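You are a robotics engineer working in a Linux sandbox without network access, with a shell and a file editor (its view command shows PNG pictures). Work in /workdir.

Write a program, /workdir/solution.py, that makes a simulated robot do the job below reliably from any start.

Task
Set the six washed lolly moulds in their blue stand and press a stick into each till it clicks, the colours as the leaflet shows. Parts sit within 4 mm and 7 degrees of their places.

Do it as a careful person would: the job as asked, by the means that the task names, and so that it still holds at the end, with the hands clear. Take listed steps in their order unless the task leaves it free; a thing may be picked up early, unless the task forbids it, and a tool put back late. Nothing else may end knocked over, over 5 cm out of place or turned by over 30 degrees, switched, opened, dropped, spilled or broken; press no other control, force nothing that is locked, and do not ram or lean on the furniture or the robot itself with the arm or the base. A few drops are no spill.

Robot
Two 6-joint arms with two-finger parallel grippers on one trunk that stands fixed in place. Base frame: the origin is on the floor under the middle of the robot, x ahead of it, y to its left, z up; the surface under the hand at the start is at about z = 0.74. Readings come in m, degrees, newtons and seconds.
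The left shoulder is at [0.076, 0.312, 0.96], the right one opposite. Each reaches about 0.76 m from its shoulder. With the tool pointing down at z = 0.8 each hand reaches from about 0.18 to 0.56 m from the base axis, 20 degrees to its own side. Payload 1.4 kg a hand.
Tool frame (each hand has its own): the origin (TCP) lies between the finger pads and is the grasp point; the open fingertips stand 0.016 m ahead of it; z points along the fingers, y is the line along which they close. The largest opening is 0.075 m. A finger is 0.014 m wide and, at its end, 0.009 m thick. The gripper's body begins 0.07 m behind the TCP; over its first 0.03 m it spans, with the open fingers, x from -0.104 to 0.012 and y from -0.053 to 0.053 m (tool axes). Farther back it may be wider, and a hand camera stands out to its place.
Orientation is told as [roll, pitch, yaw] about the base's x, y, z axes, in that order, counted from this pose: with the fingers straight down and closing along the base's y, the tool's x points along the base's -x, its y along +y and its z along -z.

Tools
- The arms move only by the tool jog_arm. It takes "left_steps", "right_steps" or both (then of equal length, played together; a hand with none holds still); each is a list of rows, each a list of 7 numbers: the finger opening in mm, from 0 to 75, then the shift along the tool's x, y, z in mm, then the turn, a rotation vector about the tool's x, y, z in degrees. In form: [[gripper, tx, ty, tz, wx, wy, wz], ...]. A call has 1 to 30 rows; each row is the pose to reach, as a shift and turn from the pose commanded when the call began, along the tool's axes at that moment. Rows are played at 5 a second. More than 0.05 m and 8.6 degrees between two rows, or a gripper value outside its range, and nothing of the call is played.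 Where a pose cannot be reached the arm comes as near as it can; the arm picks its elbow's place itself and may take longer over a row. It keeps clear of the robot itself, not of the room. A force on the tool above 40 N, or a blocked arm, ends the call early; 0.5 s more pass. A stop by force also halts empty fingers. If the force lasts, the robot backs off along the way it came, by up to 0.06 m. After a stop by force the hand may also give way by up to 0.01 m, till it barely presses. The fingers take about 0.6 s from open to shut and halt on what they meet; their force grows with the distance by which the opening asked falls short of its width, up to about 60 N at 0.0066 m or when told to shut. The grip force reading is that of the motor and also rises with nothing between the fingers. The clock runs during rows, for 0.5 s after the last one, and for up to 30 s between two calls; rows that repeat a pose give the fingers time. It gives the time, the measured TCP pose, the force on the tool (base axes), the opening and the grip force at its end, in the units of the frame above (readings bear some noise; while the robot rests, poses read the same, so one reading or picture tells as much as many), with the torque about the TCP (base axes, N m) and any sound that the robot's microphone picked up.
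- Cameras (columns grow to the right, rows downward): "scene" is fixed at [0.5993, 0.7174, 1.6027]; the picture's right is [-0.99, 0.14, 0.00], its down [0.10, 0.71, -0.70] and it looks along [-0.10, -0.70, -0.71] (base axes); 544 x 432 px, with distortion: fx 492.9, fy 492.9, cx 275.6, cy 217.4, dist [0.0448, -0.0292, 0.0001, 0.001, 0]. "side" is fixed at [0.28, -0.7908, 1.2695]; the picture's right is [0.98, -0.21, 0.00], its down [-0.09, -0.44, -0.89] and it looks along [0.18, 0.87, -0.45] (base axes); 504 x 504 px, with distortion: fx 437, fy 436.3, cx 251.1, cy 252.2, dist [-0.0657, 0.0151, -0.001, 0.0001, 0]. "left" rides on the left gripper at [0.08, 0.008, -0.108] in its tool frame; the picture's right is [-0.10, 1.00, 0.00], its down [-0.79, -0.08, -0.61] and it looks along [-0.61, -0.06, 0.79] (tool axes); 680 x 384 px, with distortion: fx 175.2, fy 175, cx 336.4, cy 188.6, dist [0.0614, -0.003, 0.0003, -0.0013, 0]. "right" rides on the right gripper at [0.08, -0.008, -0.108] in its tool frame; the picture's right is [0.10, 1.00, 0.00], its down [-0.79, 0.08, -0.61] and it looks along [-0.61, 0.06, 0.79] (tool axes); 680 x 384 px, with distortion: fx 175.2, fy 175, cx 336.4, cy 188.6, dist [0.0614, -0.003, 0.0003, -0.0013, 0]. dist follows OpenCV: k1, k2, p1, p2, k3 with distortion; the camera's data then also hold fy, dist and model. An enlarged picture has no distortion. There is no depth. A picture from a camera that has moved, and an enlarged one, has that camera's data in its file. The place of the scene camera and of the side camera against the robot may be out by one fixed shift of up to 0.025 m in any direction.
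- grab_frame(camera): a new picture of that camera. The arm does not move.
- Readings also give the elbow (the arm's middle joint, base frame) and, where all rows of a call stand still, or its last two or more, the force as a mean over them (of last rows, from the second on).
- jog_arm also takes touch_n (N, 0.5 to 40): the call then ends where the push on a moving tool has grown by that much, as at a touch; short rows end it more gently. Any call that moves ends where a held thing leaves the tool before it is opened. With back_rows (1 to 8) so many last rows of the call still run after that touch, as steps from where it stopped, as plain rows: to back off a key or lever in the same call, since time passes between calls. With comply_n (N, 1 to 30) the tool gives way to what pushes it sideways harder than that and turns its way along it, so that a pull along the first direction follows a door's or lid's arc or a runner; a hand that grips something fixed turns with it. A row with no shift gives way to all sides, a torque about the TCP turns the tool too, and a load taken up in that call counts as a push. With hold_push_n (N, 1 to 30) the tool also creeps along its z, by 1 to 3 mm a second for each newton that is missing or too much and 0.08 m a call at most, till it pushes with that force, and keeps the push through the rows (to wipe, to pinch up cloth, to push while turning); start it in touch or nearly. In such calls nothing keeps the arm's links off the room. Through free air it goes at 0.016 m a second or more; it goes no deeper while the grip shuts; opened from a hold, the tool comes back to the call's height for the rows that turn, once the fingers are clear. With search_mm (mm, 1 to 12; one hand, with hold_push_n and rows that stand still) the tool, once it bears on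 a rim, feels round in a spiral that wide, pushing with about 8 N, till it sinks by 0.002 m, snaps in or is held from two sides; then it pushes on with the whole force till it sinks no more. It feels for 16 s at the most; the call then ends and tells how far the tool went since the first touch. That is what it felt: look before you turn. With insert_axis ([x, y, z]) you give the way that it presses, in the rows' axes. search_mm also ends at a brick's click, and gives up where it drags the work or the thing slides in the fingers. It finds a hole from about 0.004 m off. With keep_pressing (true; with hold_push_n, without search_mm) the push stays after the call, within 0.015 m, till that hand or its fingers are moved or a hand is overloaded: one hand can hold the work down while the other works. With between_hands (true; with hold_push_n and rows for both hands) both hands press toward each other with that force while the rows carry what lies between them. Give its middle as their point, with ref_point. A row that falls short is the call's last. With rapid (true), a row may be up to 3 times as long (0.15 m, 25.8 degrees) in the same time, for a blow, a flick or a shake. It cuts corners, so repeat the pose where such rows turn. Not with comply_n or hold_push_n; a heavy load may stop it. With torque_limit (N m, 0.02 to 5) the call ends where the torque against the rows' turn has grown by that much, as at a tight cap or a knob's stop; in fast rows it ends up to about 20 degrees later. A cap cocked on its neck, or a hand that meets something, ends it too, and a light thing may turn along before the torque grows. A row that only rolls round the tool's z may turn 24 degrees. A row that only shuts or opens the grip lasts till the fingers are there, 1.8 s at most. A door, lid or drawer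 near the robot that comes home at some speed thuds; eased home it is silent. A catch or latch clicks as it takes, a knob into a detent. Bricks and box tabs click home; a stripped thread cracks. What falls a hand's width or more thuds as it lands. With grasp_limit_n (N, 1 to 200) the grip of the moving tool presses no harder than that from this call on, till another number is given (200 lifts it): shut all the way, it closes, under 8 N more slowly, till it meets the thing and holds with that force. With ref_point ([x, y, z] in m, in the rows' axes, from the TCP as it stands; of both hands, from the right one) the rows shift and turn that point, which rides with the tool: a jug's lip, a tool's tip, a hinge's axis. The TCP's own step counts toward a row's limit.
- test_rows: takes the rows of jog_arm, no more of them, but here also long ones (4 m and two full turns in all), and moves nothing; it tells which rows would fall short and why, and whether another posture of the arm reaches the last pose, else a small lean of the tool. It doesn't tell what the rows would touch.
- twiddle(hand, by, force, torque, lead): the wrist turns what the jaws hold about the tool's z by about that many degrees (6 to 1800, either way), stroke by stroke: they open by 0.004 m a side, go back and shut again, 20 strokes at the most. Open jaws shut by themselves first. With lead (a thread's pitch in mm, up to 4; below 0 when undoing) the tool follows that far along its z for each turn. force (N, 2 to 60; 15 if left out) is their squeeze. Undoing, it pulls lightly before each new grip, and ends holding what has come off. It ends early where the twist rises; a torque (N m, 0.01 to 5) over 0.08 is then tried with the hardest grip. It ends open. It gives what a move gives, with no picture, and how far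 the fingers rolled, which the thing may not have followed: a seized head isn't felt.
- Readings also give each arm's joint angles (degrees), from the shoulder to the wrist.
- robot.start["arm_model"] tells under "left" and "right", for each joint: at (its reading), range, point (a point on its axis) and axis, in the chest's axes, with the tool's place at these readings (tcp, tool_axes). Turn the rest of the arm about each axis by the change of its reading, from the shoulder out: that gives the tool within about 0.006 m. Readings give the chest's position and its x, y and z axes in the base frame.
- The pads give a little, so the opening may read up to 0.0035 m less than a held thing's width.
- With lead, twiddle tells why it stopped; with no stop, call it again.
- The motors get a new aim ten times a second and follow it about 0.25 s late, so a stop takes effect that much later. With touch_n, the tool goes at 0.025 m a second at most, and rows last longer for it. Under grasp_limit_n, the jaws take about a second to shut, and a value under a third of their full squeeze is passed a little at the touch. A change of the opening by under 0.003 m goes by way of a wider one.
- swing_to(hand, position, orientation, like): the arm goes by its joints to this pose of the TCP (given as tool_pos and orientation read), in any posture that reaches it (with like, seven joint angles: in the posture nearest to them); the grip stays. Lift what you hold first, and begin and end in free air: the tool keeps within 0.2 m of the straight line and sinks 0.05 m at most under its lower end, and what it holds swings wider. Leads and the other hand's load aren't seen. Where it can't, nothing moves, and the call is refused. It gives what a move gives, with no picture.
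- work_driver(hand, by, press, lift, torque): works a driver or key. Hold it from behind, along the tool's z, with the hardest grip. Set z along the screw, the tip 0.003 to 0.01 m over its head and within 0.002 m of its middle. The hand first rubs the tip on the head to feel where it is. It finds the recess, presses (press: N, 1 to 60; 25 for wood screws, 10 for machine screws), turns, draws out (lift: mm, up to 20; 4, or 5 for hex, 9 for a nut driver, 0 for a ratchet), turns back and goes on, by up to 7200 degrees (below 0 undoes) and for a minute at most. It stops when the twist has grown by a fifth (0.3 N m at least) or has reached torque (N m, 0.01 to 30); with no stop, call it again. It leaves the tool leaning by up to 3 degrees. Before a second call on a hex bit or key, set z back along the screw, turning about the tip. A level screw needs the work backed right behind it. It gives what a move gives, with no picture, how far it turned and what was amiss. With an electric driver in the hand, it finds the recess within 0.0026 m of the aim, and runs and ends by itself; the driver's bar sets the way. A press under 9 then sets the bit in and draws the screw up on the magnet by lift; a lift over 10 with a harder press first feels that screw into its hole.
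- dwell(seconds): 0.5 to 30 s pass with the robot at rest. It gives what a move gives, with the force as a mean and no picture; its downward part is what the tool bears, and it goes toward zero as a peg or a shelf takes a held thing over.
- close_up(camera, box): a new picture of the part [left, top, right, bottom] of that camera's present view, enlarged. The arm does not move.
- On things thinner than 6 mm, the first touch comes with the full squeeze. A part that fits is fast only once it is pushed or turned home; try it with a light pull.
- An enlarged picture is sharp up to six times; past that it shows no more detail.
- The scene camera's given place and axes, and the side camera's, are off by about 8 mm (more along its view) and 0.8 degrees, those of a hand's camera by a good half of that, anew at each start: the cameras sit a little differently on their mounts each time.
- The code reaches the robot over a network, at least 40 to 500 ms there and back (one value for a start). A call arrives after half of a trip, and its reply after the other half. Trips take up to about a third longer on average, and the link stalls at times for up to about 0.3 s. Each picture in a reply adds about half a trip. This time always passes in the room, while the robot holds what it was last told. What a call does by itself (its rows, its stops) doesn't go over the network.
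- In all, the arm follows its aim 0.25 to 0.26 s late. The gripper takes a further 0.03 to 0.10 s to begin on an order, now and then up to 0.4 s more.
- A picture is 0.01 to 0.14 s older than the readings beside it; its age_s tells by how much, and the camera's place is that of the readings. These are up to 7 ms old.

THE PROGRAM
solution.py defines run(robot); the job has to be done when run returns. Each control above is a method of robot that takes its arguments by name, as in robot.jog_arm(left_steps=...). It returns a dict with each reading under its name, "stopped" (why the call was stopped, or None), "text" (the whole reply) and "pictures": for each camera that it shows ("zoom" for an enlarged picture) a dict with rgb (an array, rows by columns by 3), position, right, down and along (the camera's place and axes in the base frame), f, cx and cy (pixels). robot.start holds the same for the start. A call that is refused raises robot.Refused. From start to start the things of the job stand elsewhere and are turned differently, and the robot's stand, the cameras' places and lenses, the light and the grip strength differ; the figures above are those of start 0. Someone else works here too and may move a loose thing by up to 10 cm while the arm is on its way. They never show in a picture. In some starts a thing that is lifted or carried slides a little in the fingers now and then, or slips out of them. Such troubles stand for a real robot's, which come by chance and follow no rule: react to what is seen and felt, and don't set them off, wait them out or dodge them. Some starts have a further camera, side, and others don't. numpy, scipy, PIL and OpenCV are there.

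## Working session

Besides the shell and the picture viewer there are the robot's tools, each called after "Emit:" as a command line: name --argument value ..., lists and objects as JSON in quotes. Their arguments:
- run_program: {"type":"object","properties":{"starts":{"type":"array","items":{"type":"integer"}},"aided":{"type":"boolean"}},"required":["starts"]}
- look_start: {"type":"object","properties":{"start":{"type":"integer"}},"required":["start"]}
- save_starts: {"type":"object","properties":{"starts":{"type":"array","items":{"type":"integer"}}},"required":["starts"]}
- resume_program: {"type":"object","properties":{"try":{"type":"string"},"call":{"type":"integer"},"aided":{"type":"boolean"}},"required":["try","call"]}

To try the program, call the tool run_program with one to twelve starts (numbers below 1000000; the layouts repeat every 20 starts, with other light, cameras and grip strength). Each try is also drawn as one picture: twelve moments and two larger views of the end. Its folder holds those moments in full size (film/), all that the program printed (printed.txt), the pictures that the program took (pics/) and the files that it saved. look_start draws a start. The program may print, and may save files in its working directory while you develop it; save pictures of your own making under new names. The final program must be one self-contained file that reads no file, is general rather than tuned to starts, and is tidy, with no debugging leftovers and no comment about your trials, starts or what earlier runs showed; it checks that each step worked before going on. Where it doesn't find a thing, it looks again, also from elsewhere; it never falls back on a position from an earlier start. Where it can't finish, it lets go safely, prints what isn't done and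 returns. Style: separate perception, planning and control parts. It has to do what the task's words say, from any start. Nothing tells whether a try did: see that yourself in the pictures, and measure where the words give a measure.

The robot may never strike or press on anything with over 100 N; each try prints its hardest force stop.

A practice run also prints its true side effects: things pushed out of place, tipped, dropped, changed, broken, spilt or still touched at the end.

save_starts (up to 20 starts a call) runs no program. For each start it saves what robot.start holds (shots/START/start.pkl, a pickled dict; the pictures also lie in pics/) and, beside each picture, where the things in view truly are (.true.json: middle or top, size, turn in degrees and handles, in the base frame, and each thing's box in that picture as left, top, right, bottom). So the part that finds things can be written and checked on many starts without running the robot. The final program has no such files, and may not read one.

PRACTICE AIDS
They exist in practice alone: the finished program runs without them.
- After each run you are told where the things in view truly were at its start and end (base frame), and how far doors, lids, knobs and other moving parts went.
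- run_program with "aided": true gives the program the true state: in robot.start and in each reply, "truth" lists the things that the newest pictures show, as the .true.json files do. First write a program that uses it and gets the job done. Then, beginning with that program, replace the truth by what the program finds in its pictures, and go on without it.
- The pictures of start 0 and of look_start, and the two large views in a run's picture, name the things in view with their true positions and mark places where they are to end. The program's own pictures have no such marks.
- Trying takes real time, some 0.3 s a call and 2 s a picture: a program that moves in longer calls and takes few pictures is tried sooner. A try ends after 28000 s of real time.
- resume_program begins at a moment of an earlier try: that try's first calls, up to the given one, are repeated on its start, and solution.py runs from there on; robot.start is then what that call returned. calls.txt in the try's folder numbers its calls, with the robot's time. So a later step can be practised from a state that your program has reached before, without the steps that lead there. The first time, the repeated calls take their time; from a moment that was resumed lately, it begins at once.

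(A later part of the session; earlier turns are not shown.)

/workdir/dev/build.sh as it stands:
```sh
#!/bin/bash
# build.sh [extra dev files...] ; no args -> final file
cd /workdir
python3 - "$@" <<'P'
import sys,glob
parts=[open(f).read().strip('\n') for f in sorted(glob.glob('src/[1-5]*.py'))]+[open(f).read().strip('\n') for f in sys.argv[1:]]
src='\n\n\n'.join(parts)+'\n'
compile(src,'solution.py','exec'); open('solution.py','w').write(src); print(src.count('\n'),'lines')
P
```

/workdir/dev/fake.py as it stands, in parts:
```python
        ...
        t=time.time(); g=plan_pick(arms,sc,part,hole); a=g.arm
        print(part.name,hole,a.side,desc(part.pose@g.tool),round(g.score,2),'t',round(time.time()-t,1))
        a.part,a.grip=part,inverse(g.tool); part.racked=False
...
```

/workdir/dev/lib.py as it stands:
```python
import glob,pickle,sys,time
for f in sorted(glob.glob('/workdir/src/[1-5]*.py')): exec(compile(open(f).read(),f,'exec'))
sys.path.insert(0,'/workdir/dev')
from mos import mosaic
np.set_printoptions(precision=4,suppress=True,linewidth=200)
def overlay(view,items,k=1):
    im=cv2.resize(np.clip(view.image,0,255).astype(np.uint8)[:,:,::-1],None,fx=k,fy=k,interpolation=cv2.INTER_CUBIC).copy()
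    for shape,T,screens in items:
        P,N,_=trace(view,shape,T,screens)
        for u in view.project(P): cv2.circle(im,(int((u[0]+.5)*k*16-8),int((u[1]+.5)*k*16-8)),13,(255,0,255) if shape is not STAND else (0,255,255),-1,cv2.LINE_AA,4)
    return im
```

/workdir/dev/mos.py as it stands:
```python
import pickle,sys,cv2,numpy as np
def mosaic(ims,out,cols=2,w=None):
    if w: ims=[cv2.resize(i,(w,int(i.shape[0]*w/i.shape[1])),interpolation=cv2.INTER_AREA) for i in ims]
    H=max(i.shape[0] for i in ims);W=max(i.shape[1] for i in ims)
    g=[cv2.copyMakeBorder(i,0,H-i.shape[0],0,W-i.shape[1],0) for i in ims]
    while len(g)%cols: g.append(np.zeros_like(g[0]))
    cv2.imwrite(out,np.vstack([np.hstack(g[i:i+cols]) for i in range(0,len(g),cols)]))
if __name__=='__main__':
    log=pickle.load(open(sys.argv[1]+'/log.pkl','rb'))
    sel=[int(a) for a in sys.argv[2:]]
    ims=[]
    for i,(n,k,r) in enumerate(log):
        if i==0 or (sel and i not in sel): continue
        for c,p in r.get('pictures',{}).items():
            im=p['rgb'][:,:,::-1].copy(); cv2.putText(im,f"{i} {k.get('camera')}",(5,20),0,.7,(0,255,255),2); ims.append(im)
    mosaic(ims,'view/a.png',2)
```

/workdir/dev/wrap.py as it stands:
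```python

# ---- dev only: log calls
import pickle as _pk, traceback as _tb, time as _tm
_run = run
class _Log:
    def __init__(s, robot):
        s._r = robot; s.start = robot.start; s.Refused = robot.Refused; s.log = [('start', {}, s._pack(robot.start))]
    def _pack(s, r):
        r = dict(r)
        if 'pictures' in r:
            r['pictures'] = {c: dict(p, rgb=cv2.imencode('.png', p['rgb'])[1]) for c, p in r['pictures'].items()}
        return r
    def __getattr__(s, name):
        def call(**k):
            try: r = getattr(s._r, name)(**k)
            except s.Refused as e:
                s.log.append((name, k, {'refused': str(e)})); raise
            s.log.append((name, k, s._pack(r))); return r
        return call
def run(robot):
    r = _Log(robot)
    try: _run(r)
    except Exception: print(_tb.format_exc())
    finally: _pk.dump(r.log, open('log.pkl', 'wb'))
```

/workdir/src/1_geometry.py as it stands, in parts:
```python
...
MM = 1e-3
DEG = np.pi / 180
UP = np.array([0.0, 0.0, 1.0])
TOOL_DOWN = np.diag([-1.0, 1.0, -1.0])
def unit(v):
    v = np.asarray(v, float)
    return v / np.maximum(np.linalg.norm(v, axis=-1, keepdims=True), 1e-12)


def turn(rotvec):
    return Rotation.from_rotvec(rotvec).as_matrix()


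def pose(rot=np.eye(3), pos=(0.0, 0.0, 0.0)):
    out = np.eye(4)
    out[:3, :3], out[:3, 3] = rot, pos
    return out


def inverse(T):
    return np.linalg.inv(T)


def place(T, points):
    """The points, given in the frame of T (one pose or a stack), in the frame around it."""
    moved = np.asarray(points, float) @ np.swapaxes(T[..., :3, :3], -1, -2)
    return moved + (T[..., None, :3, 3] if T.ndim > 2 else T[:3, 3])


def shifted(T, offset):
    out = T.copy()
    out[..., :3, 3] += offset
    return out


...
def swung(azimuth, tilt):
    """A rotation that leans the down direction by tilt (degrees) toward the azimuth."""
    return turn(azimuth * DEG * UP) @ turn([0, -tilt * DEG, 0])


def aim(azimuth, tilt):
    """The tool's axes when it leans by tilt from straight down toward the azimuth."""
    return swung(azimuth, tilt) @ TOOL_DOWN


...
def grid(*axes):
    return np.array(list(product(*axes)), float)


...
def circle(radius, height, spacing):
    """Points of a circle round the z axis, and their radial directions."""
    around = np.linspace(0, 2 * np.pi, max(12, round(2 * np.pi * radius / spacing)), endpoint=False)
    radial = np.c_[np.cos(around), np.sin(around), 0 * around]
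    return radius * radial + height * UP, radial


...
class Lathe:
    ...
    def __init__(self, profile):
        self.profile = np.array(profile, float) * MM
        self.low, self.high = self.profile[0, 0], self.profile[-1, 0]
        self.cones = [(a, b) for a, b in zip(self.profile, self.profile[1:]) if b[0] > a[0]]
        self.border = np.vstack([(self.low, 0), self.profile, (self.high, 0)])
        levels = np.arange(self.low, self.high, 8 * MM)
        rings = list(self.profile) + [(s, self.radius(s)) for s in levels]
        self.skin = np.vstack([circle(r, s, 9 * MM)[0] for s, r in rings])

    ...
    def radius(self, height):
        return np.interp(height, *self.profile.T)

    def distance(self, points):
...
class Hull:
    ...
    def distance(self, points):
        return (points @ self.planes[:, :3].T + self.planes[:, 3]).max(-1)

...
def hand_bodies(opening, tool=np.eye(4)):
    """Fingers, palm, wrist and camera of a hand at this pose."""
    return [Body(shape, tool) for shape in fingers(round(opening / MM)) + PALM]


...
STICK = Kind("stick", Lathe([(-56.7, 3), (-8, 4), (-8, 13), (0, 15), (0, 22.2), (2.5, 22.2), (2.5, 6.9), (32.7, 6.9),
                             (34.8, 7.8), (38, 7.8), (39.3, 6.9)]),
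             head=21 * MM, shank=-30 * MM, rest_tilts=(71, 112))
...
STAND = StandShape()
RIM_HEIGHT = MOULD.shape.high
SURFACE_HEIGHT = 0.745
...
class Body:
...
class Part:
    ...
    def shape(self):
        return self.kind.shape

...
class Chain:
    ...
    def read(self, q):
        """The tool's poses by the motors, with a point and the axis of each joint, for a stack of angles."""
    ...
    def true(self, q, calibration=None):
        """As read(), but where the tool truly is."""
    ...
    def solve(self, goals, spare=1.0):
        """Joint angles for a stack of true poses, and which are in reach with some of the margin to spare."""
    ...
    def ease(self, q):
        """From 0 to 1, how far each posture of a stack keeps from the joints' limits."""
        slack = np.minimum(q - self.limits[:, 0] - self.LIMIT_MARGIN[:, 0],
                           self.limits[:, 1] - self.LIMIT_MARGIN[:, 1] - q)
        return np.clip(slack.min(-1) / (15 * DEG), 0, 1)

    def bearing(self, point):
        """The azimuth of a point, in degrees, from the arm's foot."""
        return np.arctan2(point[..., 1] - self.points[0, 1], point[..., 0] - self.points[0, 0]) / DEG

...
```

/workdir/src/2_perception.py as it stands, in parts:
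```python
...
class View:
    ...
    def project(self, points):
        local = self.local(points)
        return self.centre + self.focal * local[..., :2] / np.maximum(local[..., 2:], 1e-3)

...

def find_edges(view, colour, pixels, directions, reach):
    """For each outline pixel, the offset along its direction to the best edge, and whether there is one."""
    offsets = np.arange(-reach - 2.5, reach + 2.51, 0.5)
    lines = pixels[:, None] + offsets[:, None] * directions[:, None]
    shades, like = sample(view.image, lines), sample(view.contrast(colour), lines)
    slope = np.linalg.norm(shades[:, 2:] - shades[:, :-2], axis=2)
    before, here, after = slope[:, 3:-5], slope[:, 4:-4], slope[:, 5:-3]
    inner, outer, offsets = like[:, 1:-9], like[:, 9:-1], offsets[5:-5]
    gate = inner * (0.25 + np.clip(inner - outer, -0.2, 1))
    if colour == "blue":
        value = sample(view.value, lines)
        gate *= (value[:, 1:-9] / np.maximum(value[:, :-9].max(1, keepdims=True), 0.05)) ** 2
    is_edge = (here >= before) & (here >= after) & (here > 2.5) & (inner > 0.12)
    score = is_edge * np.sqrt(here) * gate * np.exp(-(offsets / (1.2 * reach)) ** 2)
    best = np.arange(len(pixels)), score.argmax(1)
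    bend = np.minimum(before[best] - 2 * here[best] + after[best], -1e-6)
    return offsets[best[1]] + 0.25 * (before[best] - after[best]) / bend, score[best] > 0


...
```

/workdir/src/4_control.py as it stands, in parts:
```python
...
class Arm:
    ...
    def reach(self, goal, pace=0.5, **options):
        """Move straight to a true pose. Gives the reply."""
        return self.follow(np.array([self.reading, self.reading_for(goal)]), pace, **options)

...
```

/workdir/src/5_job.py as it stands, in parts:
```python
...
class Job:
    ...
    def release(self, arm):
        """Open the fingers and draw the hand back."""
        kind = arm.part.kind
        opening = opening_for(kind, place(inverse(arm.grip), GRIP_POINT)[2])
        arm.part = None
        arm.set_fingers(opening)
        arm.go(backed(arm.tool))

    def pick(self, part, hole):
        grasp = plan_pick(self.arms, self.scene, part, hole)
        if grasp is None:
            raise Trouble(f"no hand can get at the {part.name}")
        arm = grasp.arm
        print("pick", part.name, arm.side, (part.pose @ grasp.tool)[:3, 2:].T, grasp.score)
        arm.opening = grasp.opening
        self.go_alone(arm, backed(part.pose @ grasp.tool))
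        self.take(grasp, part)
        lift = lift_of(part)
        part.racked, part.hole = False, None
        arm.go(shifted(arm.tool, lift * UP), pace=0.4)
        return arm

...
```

```bash
cd /workdir && cat > src/3_planning.py <<'E'
# ======================================================================================
# Planning
# ======================================================================================

GRIP_POINT = MM * np.array([-1, 0, 4])
STAND_OFF = 45 * MM
HOVER = 12 * MM
ROOMY = 15 * MM
TIGHT = 2.5 * MM
HEAD_LEANS = np.r_[-60:20:10, 20:61:5]
ANY_LEANS = np.r_[-130:131:10]
SPINS = np.array([pose(swung(spin, 0)) for spin in range(0, 360, 10)])
SHOULDER_DEGREE = DEG * np.array([0, 1, 0, 0, 0, 0])


class Scene:
    """What is known of the room. It is levelled on the stand as that was first seen."""

    def __init__(self):
        self.stand = None
        self.colours = None
        self.parts = []
        self.fixtures = []

    @property
    def floor(self):
        return self.stand.pose[2, 3] - STAND.HEIGHT if self.stand else SURFACE_HEIGHT + 0.12

    def bodies(self, *without):
        stand = [self.stand] if self.stand else []
        return [body for body in stand + self.fixtures + self.parts if body not in without]

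    def seat(self, kind, hole):
        """The pose in which a part is to end."""
        return self.stand.pose @ pose(pos=STAND.HOLES[hole] + (RIM_HEIGHT * UP if kind is STICK else 0))

    def seated(self, kind, hole):
        return next((part for part in self.parts if part.kind is kind and part.hole == hole), None)

    def move_stand(self, T):
        self.stand.pose = T
        for part in self.parts:
            if part.hole is not None:
                part.pose = self.seat(part.kind, part.hole)


def clearance(carried, tools, bodies, floor=-np.inf):
    """For each tool pose, how far what the tool carries keeps from the bodies and the floor, up to ROOMY."""
    room = np.full(len(tools), ROOMY)
    for mover in carried:
        poses = tools @ mover.pose
        corners = place(poses, mover.shape.corners)
        low, high = corners.min(1), corners.max(1)
        room = np.minimum(room, low[:, 2] - floor)
        for body in bodies:
            box = place(body.pose, body.shape.corners)
            near = np.flatnonzero(np.all((low < box.max(0) + ROOMY) & (high > box.min(0) - ROOMY), 1))
            if len(near):
                relative = inverse(body.pose) @ poses[near]
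                room[near] = np.min([room[near], body.shape.distance(place(relative, mover.shape.skin)).min(1),
                                     mover.shape.distance(place(inverse(relative), body.shape.skin)).min(1)], 0)
    return room


def naturalness(arm, tools):
    """From 1 down, how close each tool's attitude is to leaning away from the arm's foot with the camera behind."""
    outward = unit((tools[..., :3, 3] - arm.chain.points[0]) * (1, 1, 0))
    along, down = np.sin(35 * DEG) * outward - np.cos(35 * DEG) * UP, -np.cos(35 * DEG) * outward - np.sin(35 * DEG) * UP
    return (2 * np.sum(tools[..., :3, 2] * along, -1) + np.sum(tools[..., :3, 0] * down, -1)) / 3


def comfort(arm, ways):
    """How easily an arm reaches each way (a few tool poses in a row); -inf where it does not."""
    scores = naturalness(arm, ways).min(1)
    tried = scores > 0.25
    if tried.any():
        q, reached = arm.chain.solve(ways[tried].reshape(-1, 4, 4))
        scores[tried] += np.where(reached, arm.chain.ease(q), -np.inf).reshape(-1, ways.shape[1]).min(1)
    return np.where(tried, scores, -np.inf)


def roominess(room):
    return np.where(room > TIGHT, 2 * np.sqrt(np.abs(room) / ROOMY) - 2, -np.inf)


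def best_way(arm, ways, carried, bodies, floor, bonus=0.0):
    """The score and the index of the way that is easiest to reach and clearest."""
    bounds, best = comfort(arm, ways) + bonus, (-np.inf, None)
    order = np.argsort(-bounds)
    for first in range(0, len(order), 4):
        some = order[first:first + 4]
        if bounds[some[0]] <= best[0]:
            break
        room = clearance(carried, ways[some].reshape(-1, 4, 4), bodies, floor).reshape(len(some), -1).min(1)
        best = max([best, *zip(bounds[some] + roominess(room), some)], key=lambda entry: entry[0])
    return best


def opening_for(kind, height):
    """The opening with which the fingers go round a part, and leave it."""
    return max(2 * kind.shape.radius(height) + 18 * MM, 34 * MM)


def grasps(kind, height, leans, bonus):
    """Tool poses in a part's frame at which the open hand keeps off the part, each with its lean's bonus."""
    tools = np.array([pose(aim(0, lean), height * UP) @ pose(pos=-GRIP_POINT) for lean in leans])
    room = clearance(hand_bodies(opening_for(kind, height)), tools, [Body(kind.shape, np.eye(4))])
    good = (room > 1.5 * MM) & np.isfinite(bonus)
    return (SPINS @ tools[good, None]).reshape(-1, 4, 4), np.repeat(bonus[good], len(SPINS))


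def grip_height(grip):
    """Where along its axis a part is held."""
    return place(inverse(grip), GRIP_POINT)[2]


def backed(tool, distance=STAND_OFF):
    return tool @ pose(pos=-distance * UP)


def lift_of(part):
    """How far a part is lifted to come free."""
    return HOVER - part.shape.low if part.racked or part.hole is not None else 35 * MM


def best_put(arm, scene, part, grip, hole):
    """The score and the pose, turned as suits the arm, in which a part that is held so is to end."""
    seats = scene.seat(part.kind, hole) @ SPINS
    down = seats @ inverse(grip)
    ways = np.stack([shifted(down, (HOVER - part.shape.low) * UP), down, backed(down)], 1)
    hand = hand_bodies(opening_for(part.kind, grip_height(grip)))
    score, index = best_way(arm, ways, hand, scene.bodies(part), scene.floor)
    return score, None if index is None else seats[index]


def plan_put(arm, scene, hole):
    """The pose in which the held part is to end; None if the arm cannot put it there."""
    return best_put(arm, scene, arm.part, arm.grip, hole)[1] if grip_height(arm.grip) > 0 else None


def head_grasps(arm, scene, part, hole):
    """The grasps at a part's head with which an arm can put it in its hole."""
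    head = part.kind.head
    grips = [inverse(pose(aim(0, lean), head * UP) @ pose(pos=-GRIP_POINT)) for lean in HEAD_LEANS]
    scores = np.array([best_put(arm, scene, part, grip, hole)[0] for grip in grips])
    return head, *grasps(part.kind, head, HEAD_LEANS, scores - np.abs(HEAD_LEANS - 25) / 40)


def passing_grasps(kind, height):
    """The grasps at one end of a part that leave the other end free for the other hand."""
    wished = 110 if height < 0 else 50
    return height, *grasps(kind, height, ANY_LEANS, -np.abs(np.abs(ANY_LEANS) - wished) / 40)


@dataclass
class Grasp:
    """A hand's pose in a part's frame, and the opening with which it goes there."""
    arm: object
    tool: np.ndarray
    opening: float


def plan_pick(arms, scene, part, hole):
    """The best grasp with which one arm can bring the part home, or else one from which it can be passed on."""
    kind = part.kind
    for choices in (lambda arm: head_grasps(arm, scene, part, hole), lambda arm: passing_grasps(kind, kind.shank),
                    lambda arm: passing_grasps(kind, kind.head)):
        best = -np.inf, None
        for arm in arms:
            height, options, bonus = choices(arm)
            tools, opening = part.pose @ options, opening_for(kind, height)
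            ways = np.stack([backed(tools), tools, shifted(tools, lift_of(part) * UP)], 1)
            score, index = best_way(arm, ways, hand_bodies(opening), scene.bodies(part), scene.floor, bonus)
            if score > best[0]:
                best = score, Grasp(arm, options[index], opening)
        if best[1]:
            return best[1]
    return None


def offers(giver, scene):
    """Poses low over the work in which an arm can hold out its part, and how easily."""
    spots = scene.stand.pose[:3, 3] + grid((-0.07, -0.01), (-0.05, 0.01, 0.07), (0.11, 0.15))
    tools = []
    for spot in spots:
        attitudes = grid(giver.chain.bearing(spot) + np.r_[-40:41:20], range(20, 81, 15), range(-90, 91, 18))
        rots = Rotation.from_euler("ZYZ", attitudes * (1, -1, -1), degrees=True).as_matrix() @ TOOL_DOWN
        tools += [pose(rot, spot - rot @ giver.grip[:3, 3]) for rot in rots]
    tools = np.array(tools)
    scores = comfort(giver, tools[:, None]) - 5 * (tools[:, 2, 3] - spots[0, 2])
    return tools[np.isfinite(scores)], scores[np.isfinite(scores)]


def plan_meetings(giver, taker, scene, hole):
    """Ways to pass the held part on, the best first: the giver's pose and the taker's grasp."""
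    part, kind = giver.part, giver.part.kind
    held_at = grip_height(giver.grip)
    height, options, bonus = head_grasps(taker, scene, part, hole) if held_at < 0 else passing_grasps(kind, kind.shank)
    giving, taking = hand_bodies(opening_for(kind, held_at)), hand_bodies(opening_for(kind, height))
    facing = (giver.grip @ options)[:, 2, 2]
    options, bonus = options[facing < 0.2], (bonus - facing)[facing < 0.2]
    bonus += 2 * roominess(clearance(taking, giver.grip @ options, giving))
    tools, scores = offers(giver, scene)
    takes = (tools @ giver.grip)[:, None] @ options
    hopes = (scores[:, None] + bonus + naturalness(taker, takes)).ravel()
    tried = np.argsort(-hopes)[:min(4000, np.isfinite(hopes).sum())]
    i, j = np.unravel_index(tried, takes.shape[:2])
    totals = scores[i] + bonus[j] + comfort(taker, takes[i, j, None])
    bodies = scene.bodies(part)
    for k in np.argsort(-totals)[:min(300, np.isfinite(totals).sum())]:
        ends = (giver, giving, tools[i[k]]), (taker, taking, takes[i[k], j[k]])
        if all(np.isfinite(comfort(arm, backed(tool)[None, None])[0]) and
               clearance(hand, np.array([tool, backed(tool)]), bodies, scene.floor).min() >= ROOMY
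               for arm, hand, tool in ends):
            yield tools[i[k]], Grasp(taker, options[j[k]], opening_for(kind, height))


def plan_view(arm, scene, target, distance, azimuth=0, tilt=20, roll=0):
    """A clear pose, as near as may be to the wished attitude, from which the hand's camera sees the target."""
    changes = grid((0, -15, 15, -30, 30), (0, -10, 10, 20, 30, 40))
    azimuth += arm.chain.bearing(target)
    tools = np.array([backed(pose(aim(azimuth + a, tilt + t) @ turn(roll * DEG * UP), target), distance)
                      for a, t in changes])
    good = arm.chain.solve(tools)[1] & (clearance(arm.carried(), tools, scene.bodies(arm.part), scene.floor) >= ROOMY)
    return tools[good][np.linalg.norm(changes[good], axis=1).argmin()] if good.any() else None


def plan_route(arm, scene, goal, others):
    """Joint angles that lead an arm to a true pose, over whatever is in the way; None if it is out of reach."""
    (end,), (reached,) = arm.chain.solve(goal[None], spare=0.3)
    if not reached:
        return None
    carried, bodies, best = arm.carried(), scene.bodies(arm.part) + others, None
    for first, second in sorted(product((0, 6, 13, 22), repeat=2), key=sum):
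        corners = np.array([arm.q, arm.q - first * SHOULDER_DEGREE, end - second * SHOULDER_DEGREE, end])
        legs = [np.linspace(a, b, int(np.abs(b - a).max() / (1.5 * DEG)) + 1, endpoint=False)
                for a, b in zip(corners, corners[1:]) if np.any(a != b)]
        route = np.vstack(legs + [end])
        tools = arm.chain.true(route)[0]
        room = clearance(carried, tools, bodies, scene.floor)
        wished = [np.linalg.norm(tools[:, :3, 3] - tools[k, :3, 3], axis=1) / 4 + room[k] for k in (0, -1)]
        lack = np.max(np.minimum(np.min(wished, 0), ROOMY) - room)
        if best is None or lack < best[0]:
            best = lack, route
        if lack < 1 * MM:
            break
    return best[1]
E
python3 - <<'E'
s=open('/workdir/src/1_geometry.py').read()
s=s.replace('''        levels = np.arange(self.low''','''        widest = self.profile[:, 1].max()
        self.corners = np.vstack([circle(1.04 * widest, s, 1)[0] for s in (self.low, self.high)])
        levels = np.arange(self.low''')
open('/workdir/src/1_geometry.py','w').write(s)
s=open('/workdir/dev/fake.py').read()
s=s.replace("round(g.score,2),","")
open('/workdir/dev/fake.py','w').write(s)
s=open('/workdir/src/5_job.py').read()
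s=s.replace(", grasp.score)",")").replace("place(inverse(arm.grip), GRIP_POINT)[2]","grip_height(arm.grip)")
open('/workdir/src/5_job.py','w').write(s)
E
python3 dev/fake.py
```

```text
white mould 2 left p=[0.4   0.175 0.775] az=-0 tilt=20 roll=-0 t 1.1
   meet p=[0.411 0.021 0.91 ] az=-80 tilt=65 roll=-0 | axis [ 0.12 -0.7   0.71] | p=[ 0.418 -0.019  0.941] az=95 tilt=70 roll=8 t 6.3 [0.015]
   put p=[ 0.519 -0.079  0.84 ] az=30 tilt=25 roll=-0 0.0
white mould 1 left p=[0.57  0.175 0.775] az=-0 tilt=20 roll=-0 t 1.2
   meet p=[0.411 0.021 0.91 ] az=-80 tilt=65 roll=-0 | axis [ 0.12 -0.7   0.71] | p=[ 0.418 -0.019  0.941] az=95 tilt=70 roll=8 t 3.8 [0.015]
   put p=[ 0.519 -0.012  0.84 ] az=50 tilt=25 roll=0 0.0
white mould 0 left p=[0.4   0.25  0.775] az=-0 tilt=20 roll=-0 t 1.3
   meet p=[0.412 0.016 0.905] az=-80 tilt=80 roll=-0 | axis [ 0.09 -0.49  0.87] | p=[ 0.417 -0.014  0.945] az=100 tilt=65 roll=-0 t 1.9 [0.015]
   put p=[0.518 0.057 0.84 ] az=20 tilt=35 roll=-0 0.0
white mould 5 left p=[0.57  0.25  0.775] az=-0 tilt=20 roll=-0 t 1.2
   meet p=[0.411 0.021 0.91 ] az=-80 tilt=65 roll=-0 | axis [ 0.12 -0.7   0.71] | p=[ 0.418 -0.019  0.941] az=95 tilt=70 roll=8 t 3.4 [0.015]
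   put p=[ 0.447 -0.079  0.84 ] az=30 tilt=25 roll=-0 0.1
white mould 4 left p=[0.4   0.325 0.775] az=-0 tilt=20 roll=-0 t 1.2
   meet p=[0.411 0.021 0.91 ] az=-80 tilt=65 roll=-0 | axis [ 0.12 -0.7   0.71] | p=[ 0.418 -0.019  0.941] az=95 tilt=70 roll=8 t 4.8 [0.015]
   put p=[ 0.447 -0.012  0.84 ] az=40 tilt=25 roll=0 0.1
white mould 3 left p=[0.57  0.325 0.775] az=-0 tilt=20 roll=-0 t 1.7
   meet p=[0.411 0.021 0.91 ] az=-80 tilt=65 roll=-0 | axis [ 0.12 -0.7   0.71] | p=[ 0.418 -0.019  0.941] az=95 tilt=70 roll=8 t 4.9 [0.015]
   put p=[0.447 0.056 0.84 ] az=40 tilt=25 roll=0 0.0
purple stick 2 right p=[ 0.482 -0.31   0.835] az=0 tilt=25 roll=0 t 1.1
   put p=[ 0.519 -0.08   0.869] az=40 tilt=25 roll=0 0.0
yellow stick 1 right p=[ 0.402 -0.21   0.835] az=10 tilt=30 roll=0 t 1.3
   put p=[ 0.519 -0.011  0.869] az=30 tilt=30 roll=-0 0.0
red stick 0 right p=[ 0.402 -0.31   0.834] az=0 tilt=40 roll=0 t 1.4
   put p=[0.519 0.055 0.868] az=60 tilt=40 roll=-0 0.0
orange stick 5 right p=[ 0.482 -0.21   0.835] az=10 tilt=25 roll=0 t 1.8
   put p=[ 0.447 -0.08   0.869] az=40 tilt=25 roll=0 0.1
pink stick 4 right p=[ 0.562 -0.31   0.835] az=0 tilt=25 roll=0 t 1.9
   put p=[ 0.447 -0.012  0.869] az=50 tilt=25 roll=0 0.1
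green stick 3 right p=[ 0.562 -0.21   0.835] az=10 tilt=25 roll=0 t 2.0
   put p=[0.447 0.056 0.869] az=50 tilt=25 roll=0 0.0
```

```bash
cd /workdir && dev/build.sh dev/wrap.py
```

```text
1467 lines
```

Emit:
run_program --starts '[4]' --aided true

```text
start 4: the program ran to its end; ended at 137 s after 58 calls; force stops 0; side effects: lolly mould5 is still touched; picture: runs/005_start4/film.png
truly, at the start (base frame, m): lolly mould middle [0.583, 0.325, 0.771], turned -90.0 degrees; lolly mould middle [0.583, 0.25, 0.771], turned -90.0 degrees; lolly mould middle [0.583, 0.175, 0.771], turned -90.0 degrees; lolly mould middle [0.413, 0.325, 0.771], turned -90.0 degrees; lolly mould middle [0.413, 0.25, 0.771], turned -90.0 degrees; lolly mould middle [0.413, 0.175, 0.771], turned -90.0 degrees; lolly stick middle [0.405, -0.31, 0.802], turned -90.0 degrees; lolly stick middle [0.405, -0.21, 0.802], turned -90.0 degrees; lolly stick middle [0.485, -0.31, 0.802], turned -90.0 degrees; lolly stick middle [0.565, -0.21, 0.802], turned -90.0 degrees; lolly stick middle [0.565, -0.31, 0.802], turned -90.0 degrees; lolly stick middle [0.485, -0.21, 0.802], turned -90.0 degrees
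truly, at the end (base frame, m): lolly mould middle [0.583, 0.325, 0.771], turned -90.0 degrees; lolly mould middle [0.583, 0.25, 0.771], turned -90.0 degrees; lolly mould middle [0.583, 0.175, 0.771], turned -90.0 degrees; lolly mould middle [0.413, 0.325, 0.771], turned -90.0 degrees; lolly mould middle [0.413, 0.25, 0.771], turned -90.0 degrees; lolly mould middle [0.524, 0.062, 0.871], turned 111.0 degrees; lolly stick middle [0.405, -0.31, 0.802], turned -90.0 degrees; lolly stick middle [0.405, -0.21, 0.802], turned -90.0 degrees; lolly stick middle [0.485, -0.31, 0.802], turned -90.0 degrees; lolly stick middle [0.565, -0.21, 0.802], turned -90.0 degrees; lolly stick middle [0.565, -0.31, 0.802], turned -90.0 degrees; lolly stick middle [0.485, -0.21, 0.802], turned -90.0 degrees; mould stand middle [0.485, -0.01, 0.783], turned -90.0 degrees; wooden draining board middle [0.505, -0.01, 0.771], turned -90.0 degrees; ice lolly leaflet middle [0.832, 0.023, 0.873], turned -87.0 degrees
86956521739 [ 0.394  0.015 -0.305 -0.361 -0.105  0.071]
calib left 0.7559055118110236 0.9621212121212122 [ 0.739  0.126 -1.195  0.22  -0.15   0.043]
calib right 0.7765726681127982 0.9584199584199584 [ 1.945 -0.982 -0.265 -0.849 -0.054 -0.585]
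calib right 0.7133333333333334 0.9911894273127754 [-0.049  1.435 -2.197  0.131 -0.353  0.012]
calib right 0.8205128205128205 0.9285714285714286 [ 2.813  0.207 -1.954  0.171 -0.537  0.021]
calib right 0.7585301837270341 0.9744245524296675 [ 0.142  0.723 -0.402 -0.191 -0.13  -0.069]
('red', 'yellow', 'purple', 'green', 'pink', 'orange')
white mould [0.424 0.327 0.772] [ 1.     0.005 -0.017] False
white mould [0.424 0.252 0.771] [ 1.     0.001 -0.014] False
white mould [0.424 0.177 0.771] [ 1.    -0.    -0.016] False
white mould [0.594 0.326 0.771] [ 1.     0.003 -0.005] False
white mould [0.594 0.251 0.77 ] [ 1.     0.001 -0.008] False
white mould [0.594 0.176 0.769] [ 1.     0.004 -0.007] False
red stick [ 0.404 -0.313  0.813] [0.003 0.002 1.   ] True
orange stick [ 0.485 -0.213  0.811] [0.    0.003 1.   ] True
yellow stick [ 0.404 -0.213  0.813] [ 0.005 -0.     1.   ] True
green stick [ 0.57  -0.212  0.804] [0.013 0.003 1.   ] True
purple stick [ 0.484 -0.313  0.813] [ 0.002 -0.     1.   ] True
pink stick [ 0.565 -0.313  0.811] [0.003 0.001 1.   ] True
pick white mould left [[ 0.327 -0.    -0.945]
 [ 0.402  0.163  0.78 ]]
sight white mould 0.76 1.0 [ 2.4 -1.3  0.5  0.   0.9  0.1]
grip 0.0296 0.029800000000000004 [ 0.5 -0.6  0.4]
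meet [[-0.331  0.115 -0.937]
 [ 0.931  0.202 -0.304]
 [ 0.154 -0.973 -0.174]
 [ 0.411  0.001  0.913]] [[ 0.364 -0.444  0.819]
 [ 0.421 -0.013  0.931]] [[-0.181 -0.46  -0.869]
 [-0.931 -0.205  0.303]
 [-0.317  0.864 -0.391]
 [ 0.429 -0.027  0.949]]
sight white mould 0.91 0.91 [ 0.6  2.   0.7  0.1 -0.1 -0.1]
grip 0.0345 0.03507692307692308 [-3.9  0.   1. ]
sight white mould 0.58 0.73 [-1.6 -0.3  0.4 -0.  -0.4 -0. ]
Traceback (most recent call last):
  File "solution.py", line 1465, in run
    try: _run(r)
         ~~~~^^^
  File "solution.py", line 1441, in run
    job.fill(MOULD, 0)
    ~~~~~~~~^^^^^^^^^^
  File "solution.py", line 1425, in fill
    self.put(arm, hole)
    ~~~~~~~~^^^^^^^^^^^
  File "solution.py", line 1384, in put
    self.sight(arm, part, view, spread(3, 5))
    ~~~~~~~~~~^^^^^^^^^^^^^^^^^^^^^^^^^^^^^^^
  File "solution.py", line 1308, in sight
    raise Trouble(f"the {part.name} is not where it was expected")
<run_path>.Trouble: the white mould is not where it was expected
```

```bash
cd /workdir && cat > dev/replay.py <<'E'
"""python3 dev/replay.py RUN [--src] [show idx...]: replays a try offline, caching every locate() to RUN/fits.pkl"""
import sys,pickle,io,contextlib,glob,os,time,traceback
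import numpy as np, cv2
sys.path.insert(0,'/workdir/dev')
from mos import mosaic
class End(BaseException): pass
class Replay:
    class Refused(Exception): pass
    def __init__(s,log): s.log=log; s.i=0; s.start=s.un(log[0][2])
    def un(s,r):
        r=dict(r)
        if 'pictures' in r: r['pictures']={c:dict(p,rgb=cv2.imdecode(p['rgb'],1)) for c,p in r['pictures'].items()}
        return r
    def __getattr__(s,name):
        def call(**k):
            s.i+=1
            if s.i>=len(s.log) or s.log[s.i][0]!=name: raise End(f'call {s.i}: {name}')
            if 'refused' in s.log[s.i][2]: raise s.Refused(s.log[s.i][2]['refused'])
            return s.un(s.log[s.i][2])
        return call
def load(run,src=False):
    import types
    m=types.ModuleType('sol'); sys.modules['sol']=m; G=m.__dict__
    if src:
        for f in sorted(glob.glob('/workdir/src/[1-5]*.py')): exec(compile(open(f).read(),f,'exec'),G)
    else:
        exec(compile(open(run+'/solution.py').read(),'solution.py','exec'),G); G['run']=G.get('_run',G['run'])
    return G
def overlay(G,view,items,k=1,label=''):
    im=cv2.resize(np.clip(view.image,0,255).astype(np.uint8)[:,:,::-1],None,fx=k,fy=k,interpolation=cv2.INTER_CUBIC).copy()
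    for shape,T,screens in items:
        P,N,_=G['trace'](view,shape,T,screens)
        if not len(P): continue
        for u in view.project(P): cv2.circle(im,(int((u[0]+.5)*k*16-8),int((u[1]+.5)*k*16-8)),11,(255,0,255) if shape is not G['STAND'] else (0,255,255),-1,cv2.LINE_AA,4)
    cv2.putText(im,label,(5,18),0,.55,(0,255,0),2)
    return im
def replay(run,src=False,quiet=True,upto=None):
    G=load(run,src); log=pickle.load(open(run+'/log.pkl','rb')); R=Replay(log[:upto] if upto else log); fits=[]; views={}
    loc=G['locate']; V=G['View'].__init__
    def locate(view,shape,colour,guess,sigma,screens=(),**k):
        f=loc(view,shape,colour,guess,sigma,screens,**k)
        fits.append(dict(i=R.i,view=view,shape=shape,colour=colour,guess=guess,sigma=sigma,screens=[G['Body'](b.shape,b.pose.copy()) for b in screens],k=k,fit=f,pose=f.pose.copy())); return f
    def init(s,*a,**k): V(s,*a,**k); views[R.i]=s
    G['locate']=locate; G['View'].__init__=init
    with contextlib.redirect_stdout(io.StringIO()) if quiet else contextlib.nullcontext():
        try: G['run'](R)
        except End as e: sys.stderr.write(f'end {e}\n')
        except Exception: sys.stderr.write(traceback.format_exc()[-300:])
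    G['locate']=loc
    return G,log,fits,views
if __name__=='__main__':
    a=sys.argv[1:]; run=a.pop(0); src='--src' in a; idx=[int(x) for x in a if x.lstrip('-').isdigit()]
    G,log,fits,views=replay(run,src,'-v' not in a,max(idx)+1 if idx and min(idx)>0 else None)
    print('views',list(views))
    idx=[i if i>0 else list(views)[i] for i in idx]
    ims=[overlay(G,views[i],[(f['shape'],f['pose'],f['screens']) for f in fits if f['i']==i],1,f"{i} "+' '.join(f"{f['colour']} {f['fit'].support:.2f}/{f['fit'].seen:.2f}" for f in fits if f['i']==i)) for i in idx]
    if ims: mosaic(ims,'view/a.png',2)
E
time python3 dev/replay.py runs/005_start4 -1 -2 -3 -4 -5 -6
```

```text
views [2, 4, 6, 7, 9, 11, 13, 15, 18, 20, 22, 23, 25, 27, 29, 31, 33, 36, 39, 42, 50, 58]
  File "solution.py", line 1384, in put
    self.sight(arm, part, view, spread(3, 5))
    ~~~~~~~~~~^^^^^^^^^^^^^^^^^^^^^^^^^^^^^^^
  File "solution.py", line 1308, in sight
    raise Trouble(f"the {part.name} is not where it was expected")
sol.Trouble: the white mould is not where it was expected

real	0m43.165s
user	0m19.099s
sys	0m23.039s
```

View /workdir/view/a.png

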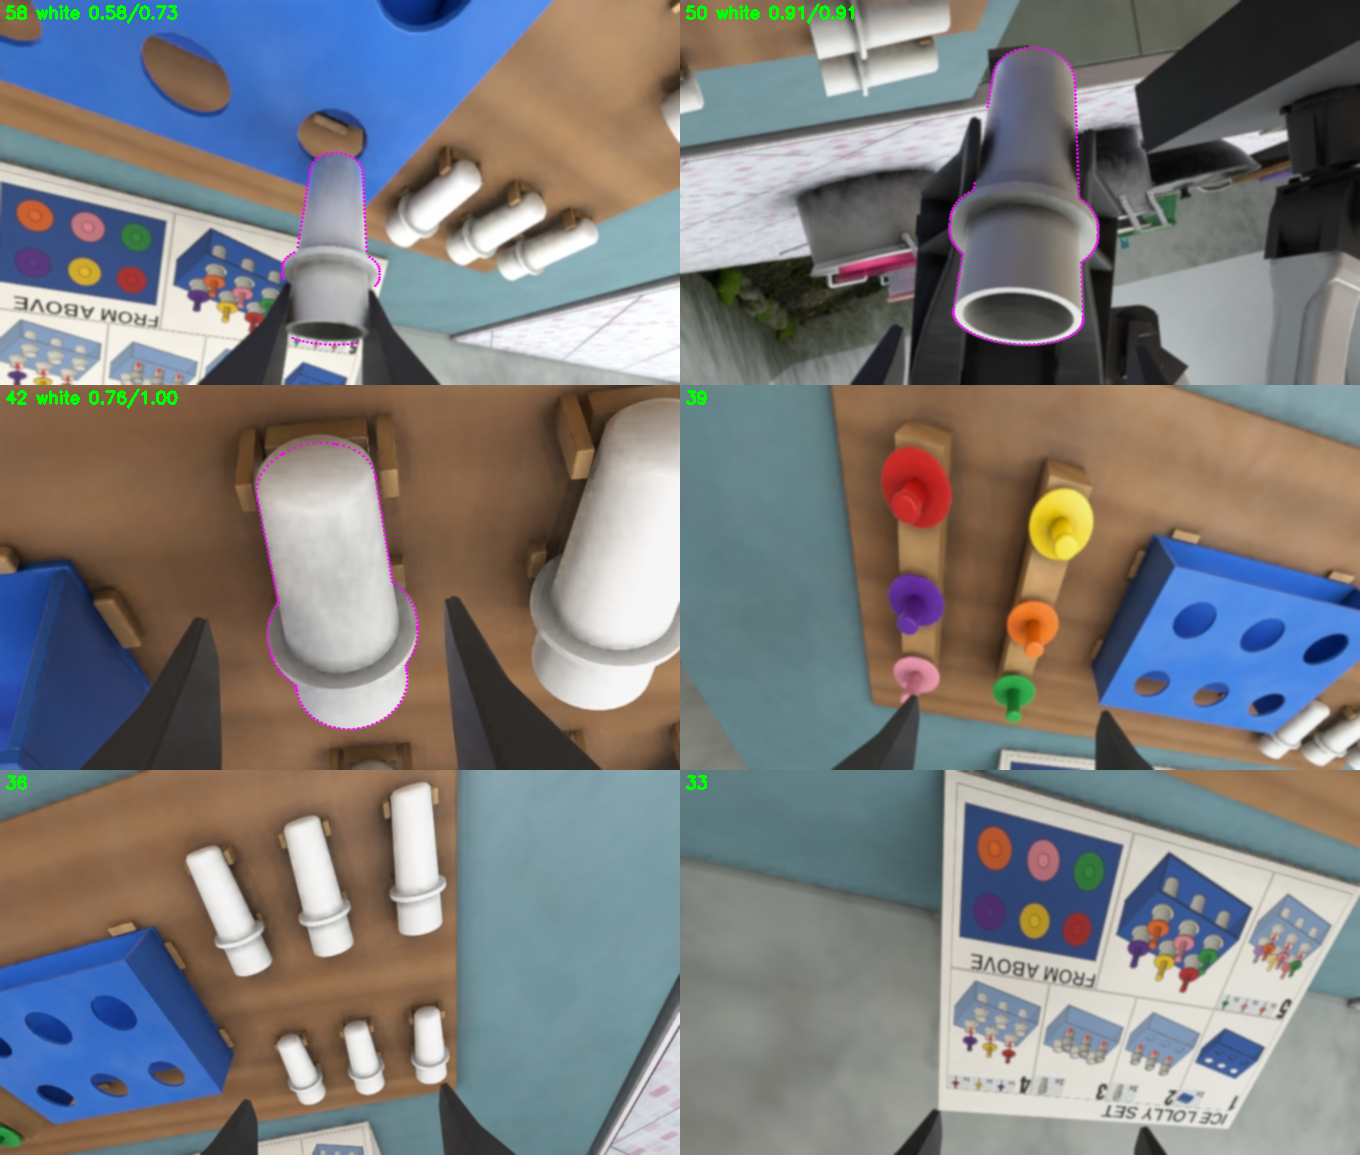

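```bash
cd /workdir && cat >> ~/.bashrc <<'E'
export OMP_NUM_THREADS=1 OPENBLAS_NUM_THREADS=1 MALLOC_TRIM_THRESHOLD_=1000000000 MALLOC_MMAP_THRESHOLD_=1000000000
E
cat > dev/py <<'E'
#!/bin/bash
cd /workdir
export OMP_NUM_THREADS=1 OPENBLAS_NUM_THREADS=1 MALLOC_TRIM_THRESHOLD_=1000000000 MALLOC_MMAP_THRESHOLD_=1000000000 PYTHONPATH=/workdir/dev
exec python3 "$@"
E
chmod +x dev/py; cat > /tmp/a.py <<'E'
from replay import *
G,log,fits,views=replay('runs/005_start4')
def dbg(f,k=3):
    v=f['view']; P,N,_=G['trace'](v,f['shape'],f['pose'],f['screens']); u=v.project(P); a=G['unit']((N@v.camera[:3,:3])[:,:2])
    o,ok=G['find_edges'](v,f['colour'],u,a,3)
    lo=np.maximum(u.min(0).astype(int)-25,0); hi=u.max(0).astype(int)+25
    im=cv2.resize(v.image.astype(np.uint8)[lo[1]:hi[1],lo[0]:hi[0],::-1],None,fx=k,fy=k,interpolation=cv2.INTER_CUBIC).copy()
    for p,d,oo,g in zip(u,a,o,ok):
        c=lambda p:tuple(((p-lo+.5)*k).astype(int))
        cv2.circle(im,c(p),1,(255,0,255),-1)
        if g: cv2.circle(im,c(p+d*oo),1,(0,255,0) if abs(oo)<1 else (0,0,255),-1)
    return im
mosaic([dbg(fits[-1]),dbg(fits[-3],2.2)],'view/a.png',2)
E
time dev/py /tmp/a.py 2>&1 | tail -1
```

```text
ModuleNotFoundError: No module named 'cv2'
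real	0m0.194s
user	0m0.140s
sys	0m0.031s
```

View /workdir/view/a.png

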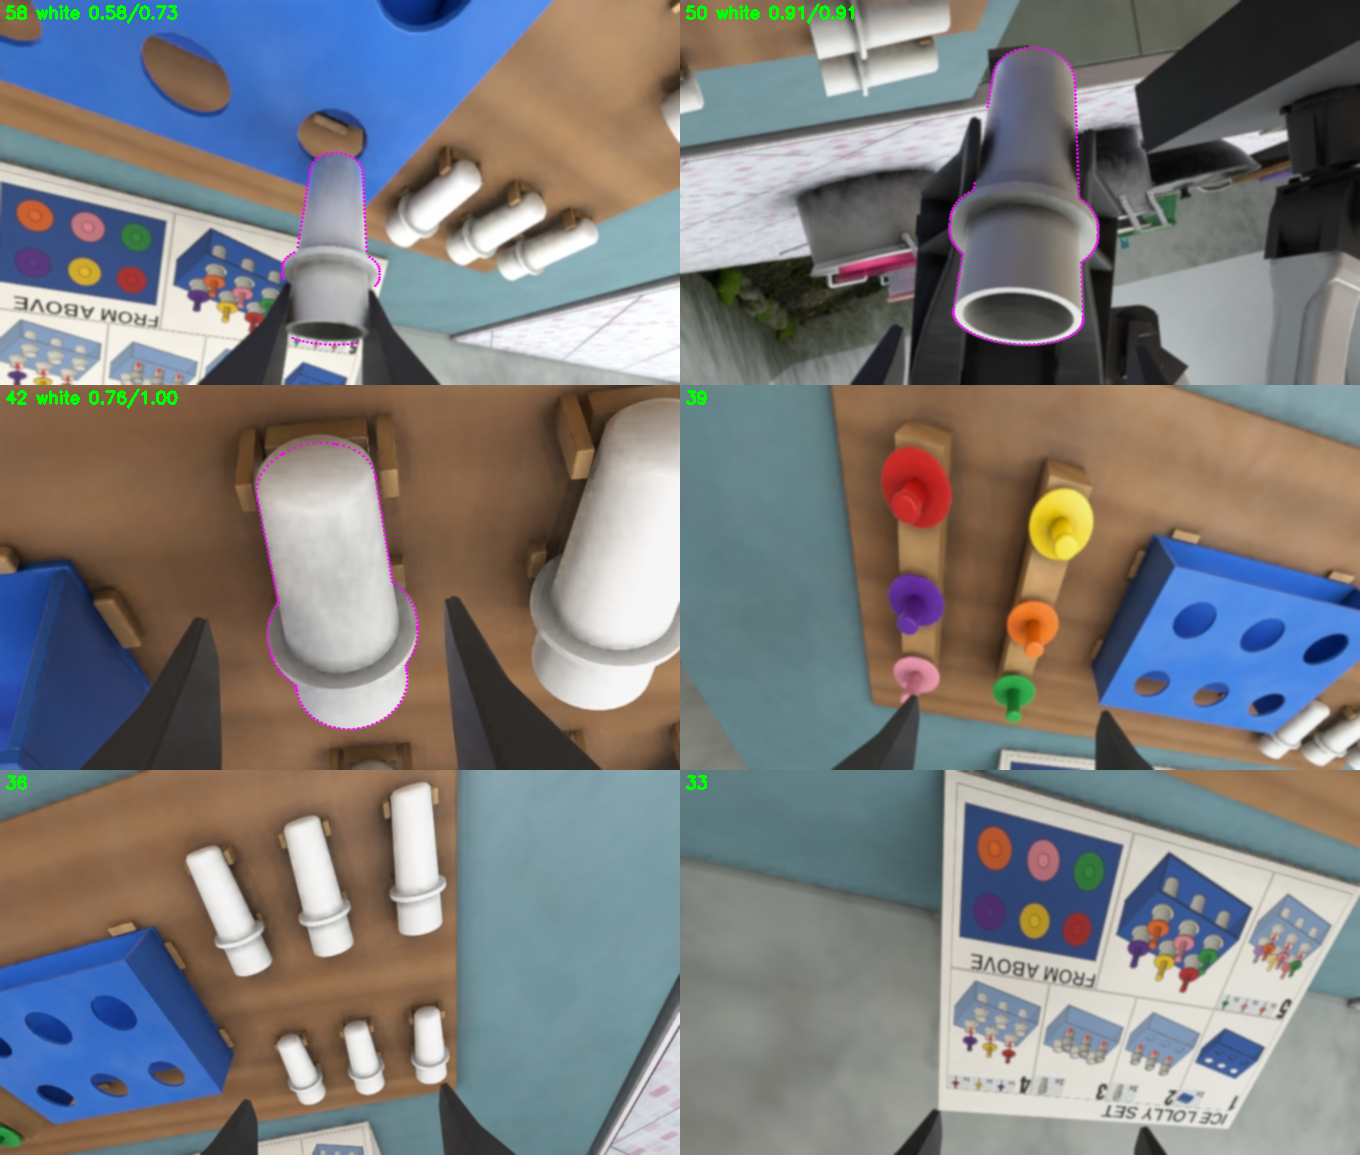

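```bash
cd /workdir && sed -i '$ d' ~/.bashrc && sed -i 's|PYTHONPATH=/workdir/dev|PYTHONPATH=/workdir/dev:$PYTHONPATH|' dev/py && sed -i 's|^exec python3|rm -f view/a.png; exec python3|' dev/py && time dev/py /tmp/a.py 2>&1 | tail -1
```

```text
sol.Trouble: the white mould is not where it was expected
real	0m54.533s
user	0m21.105s
sys	0m30.584s
```

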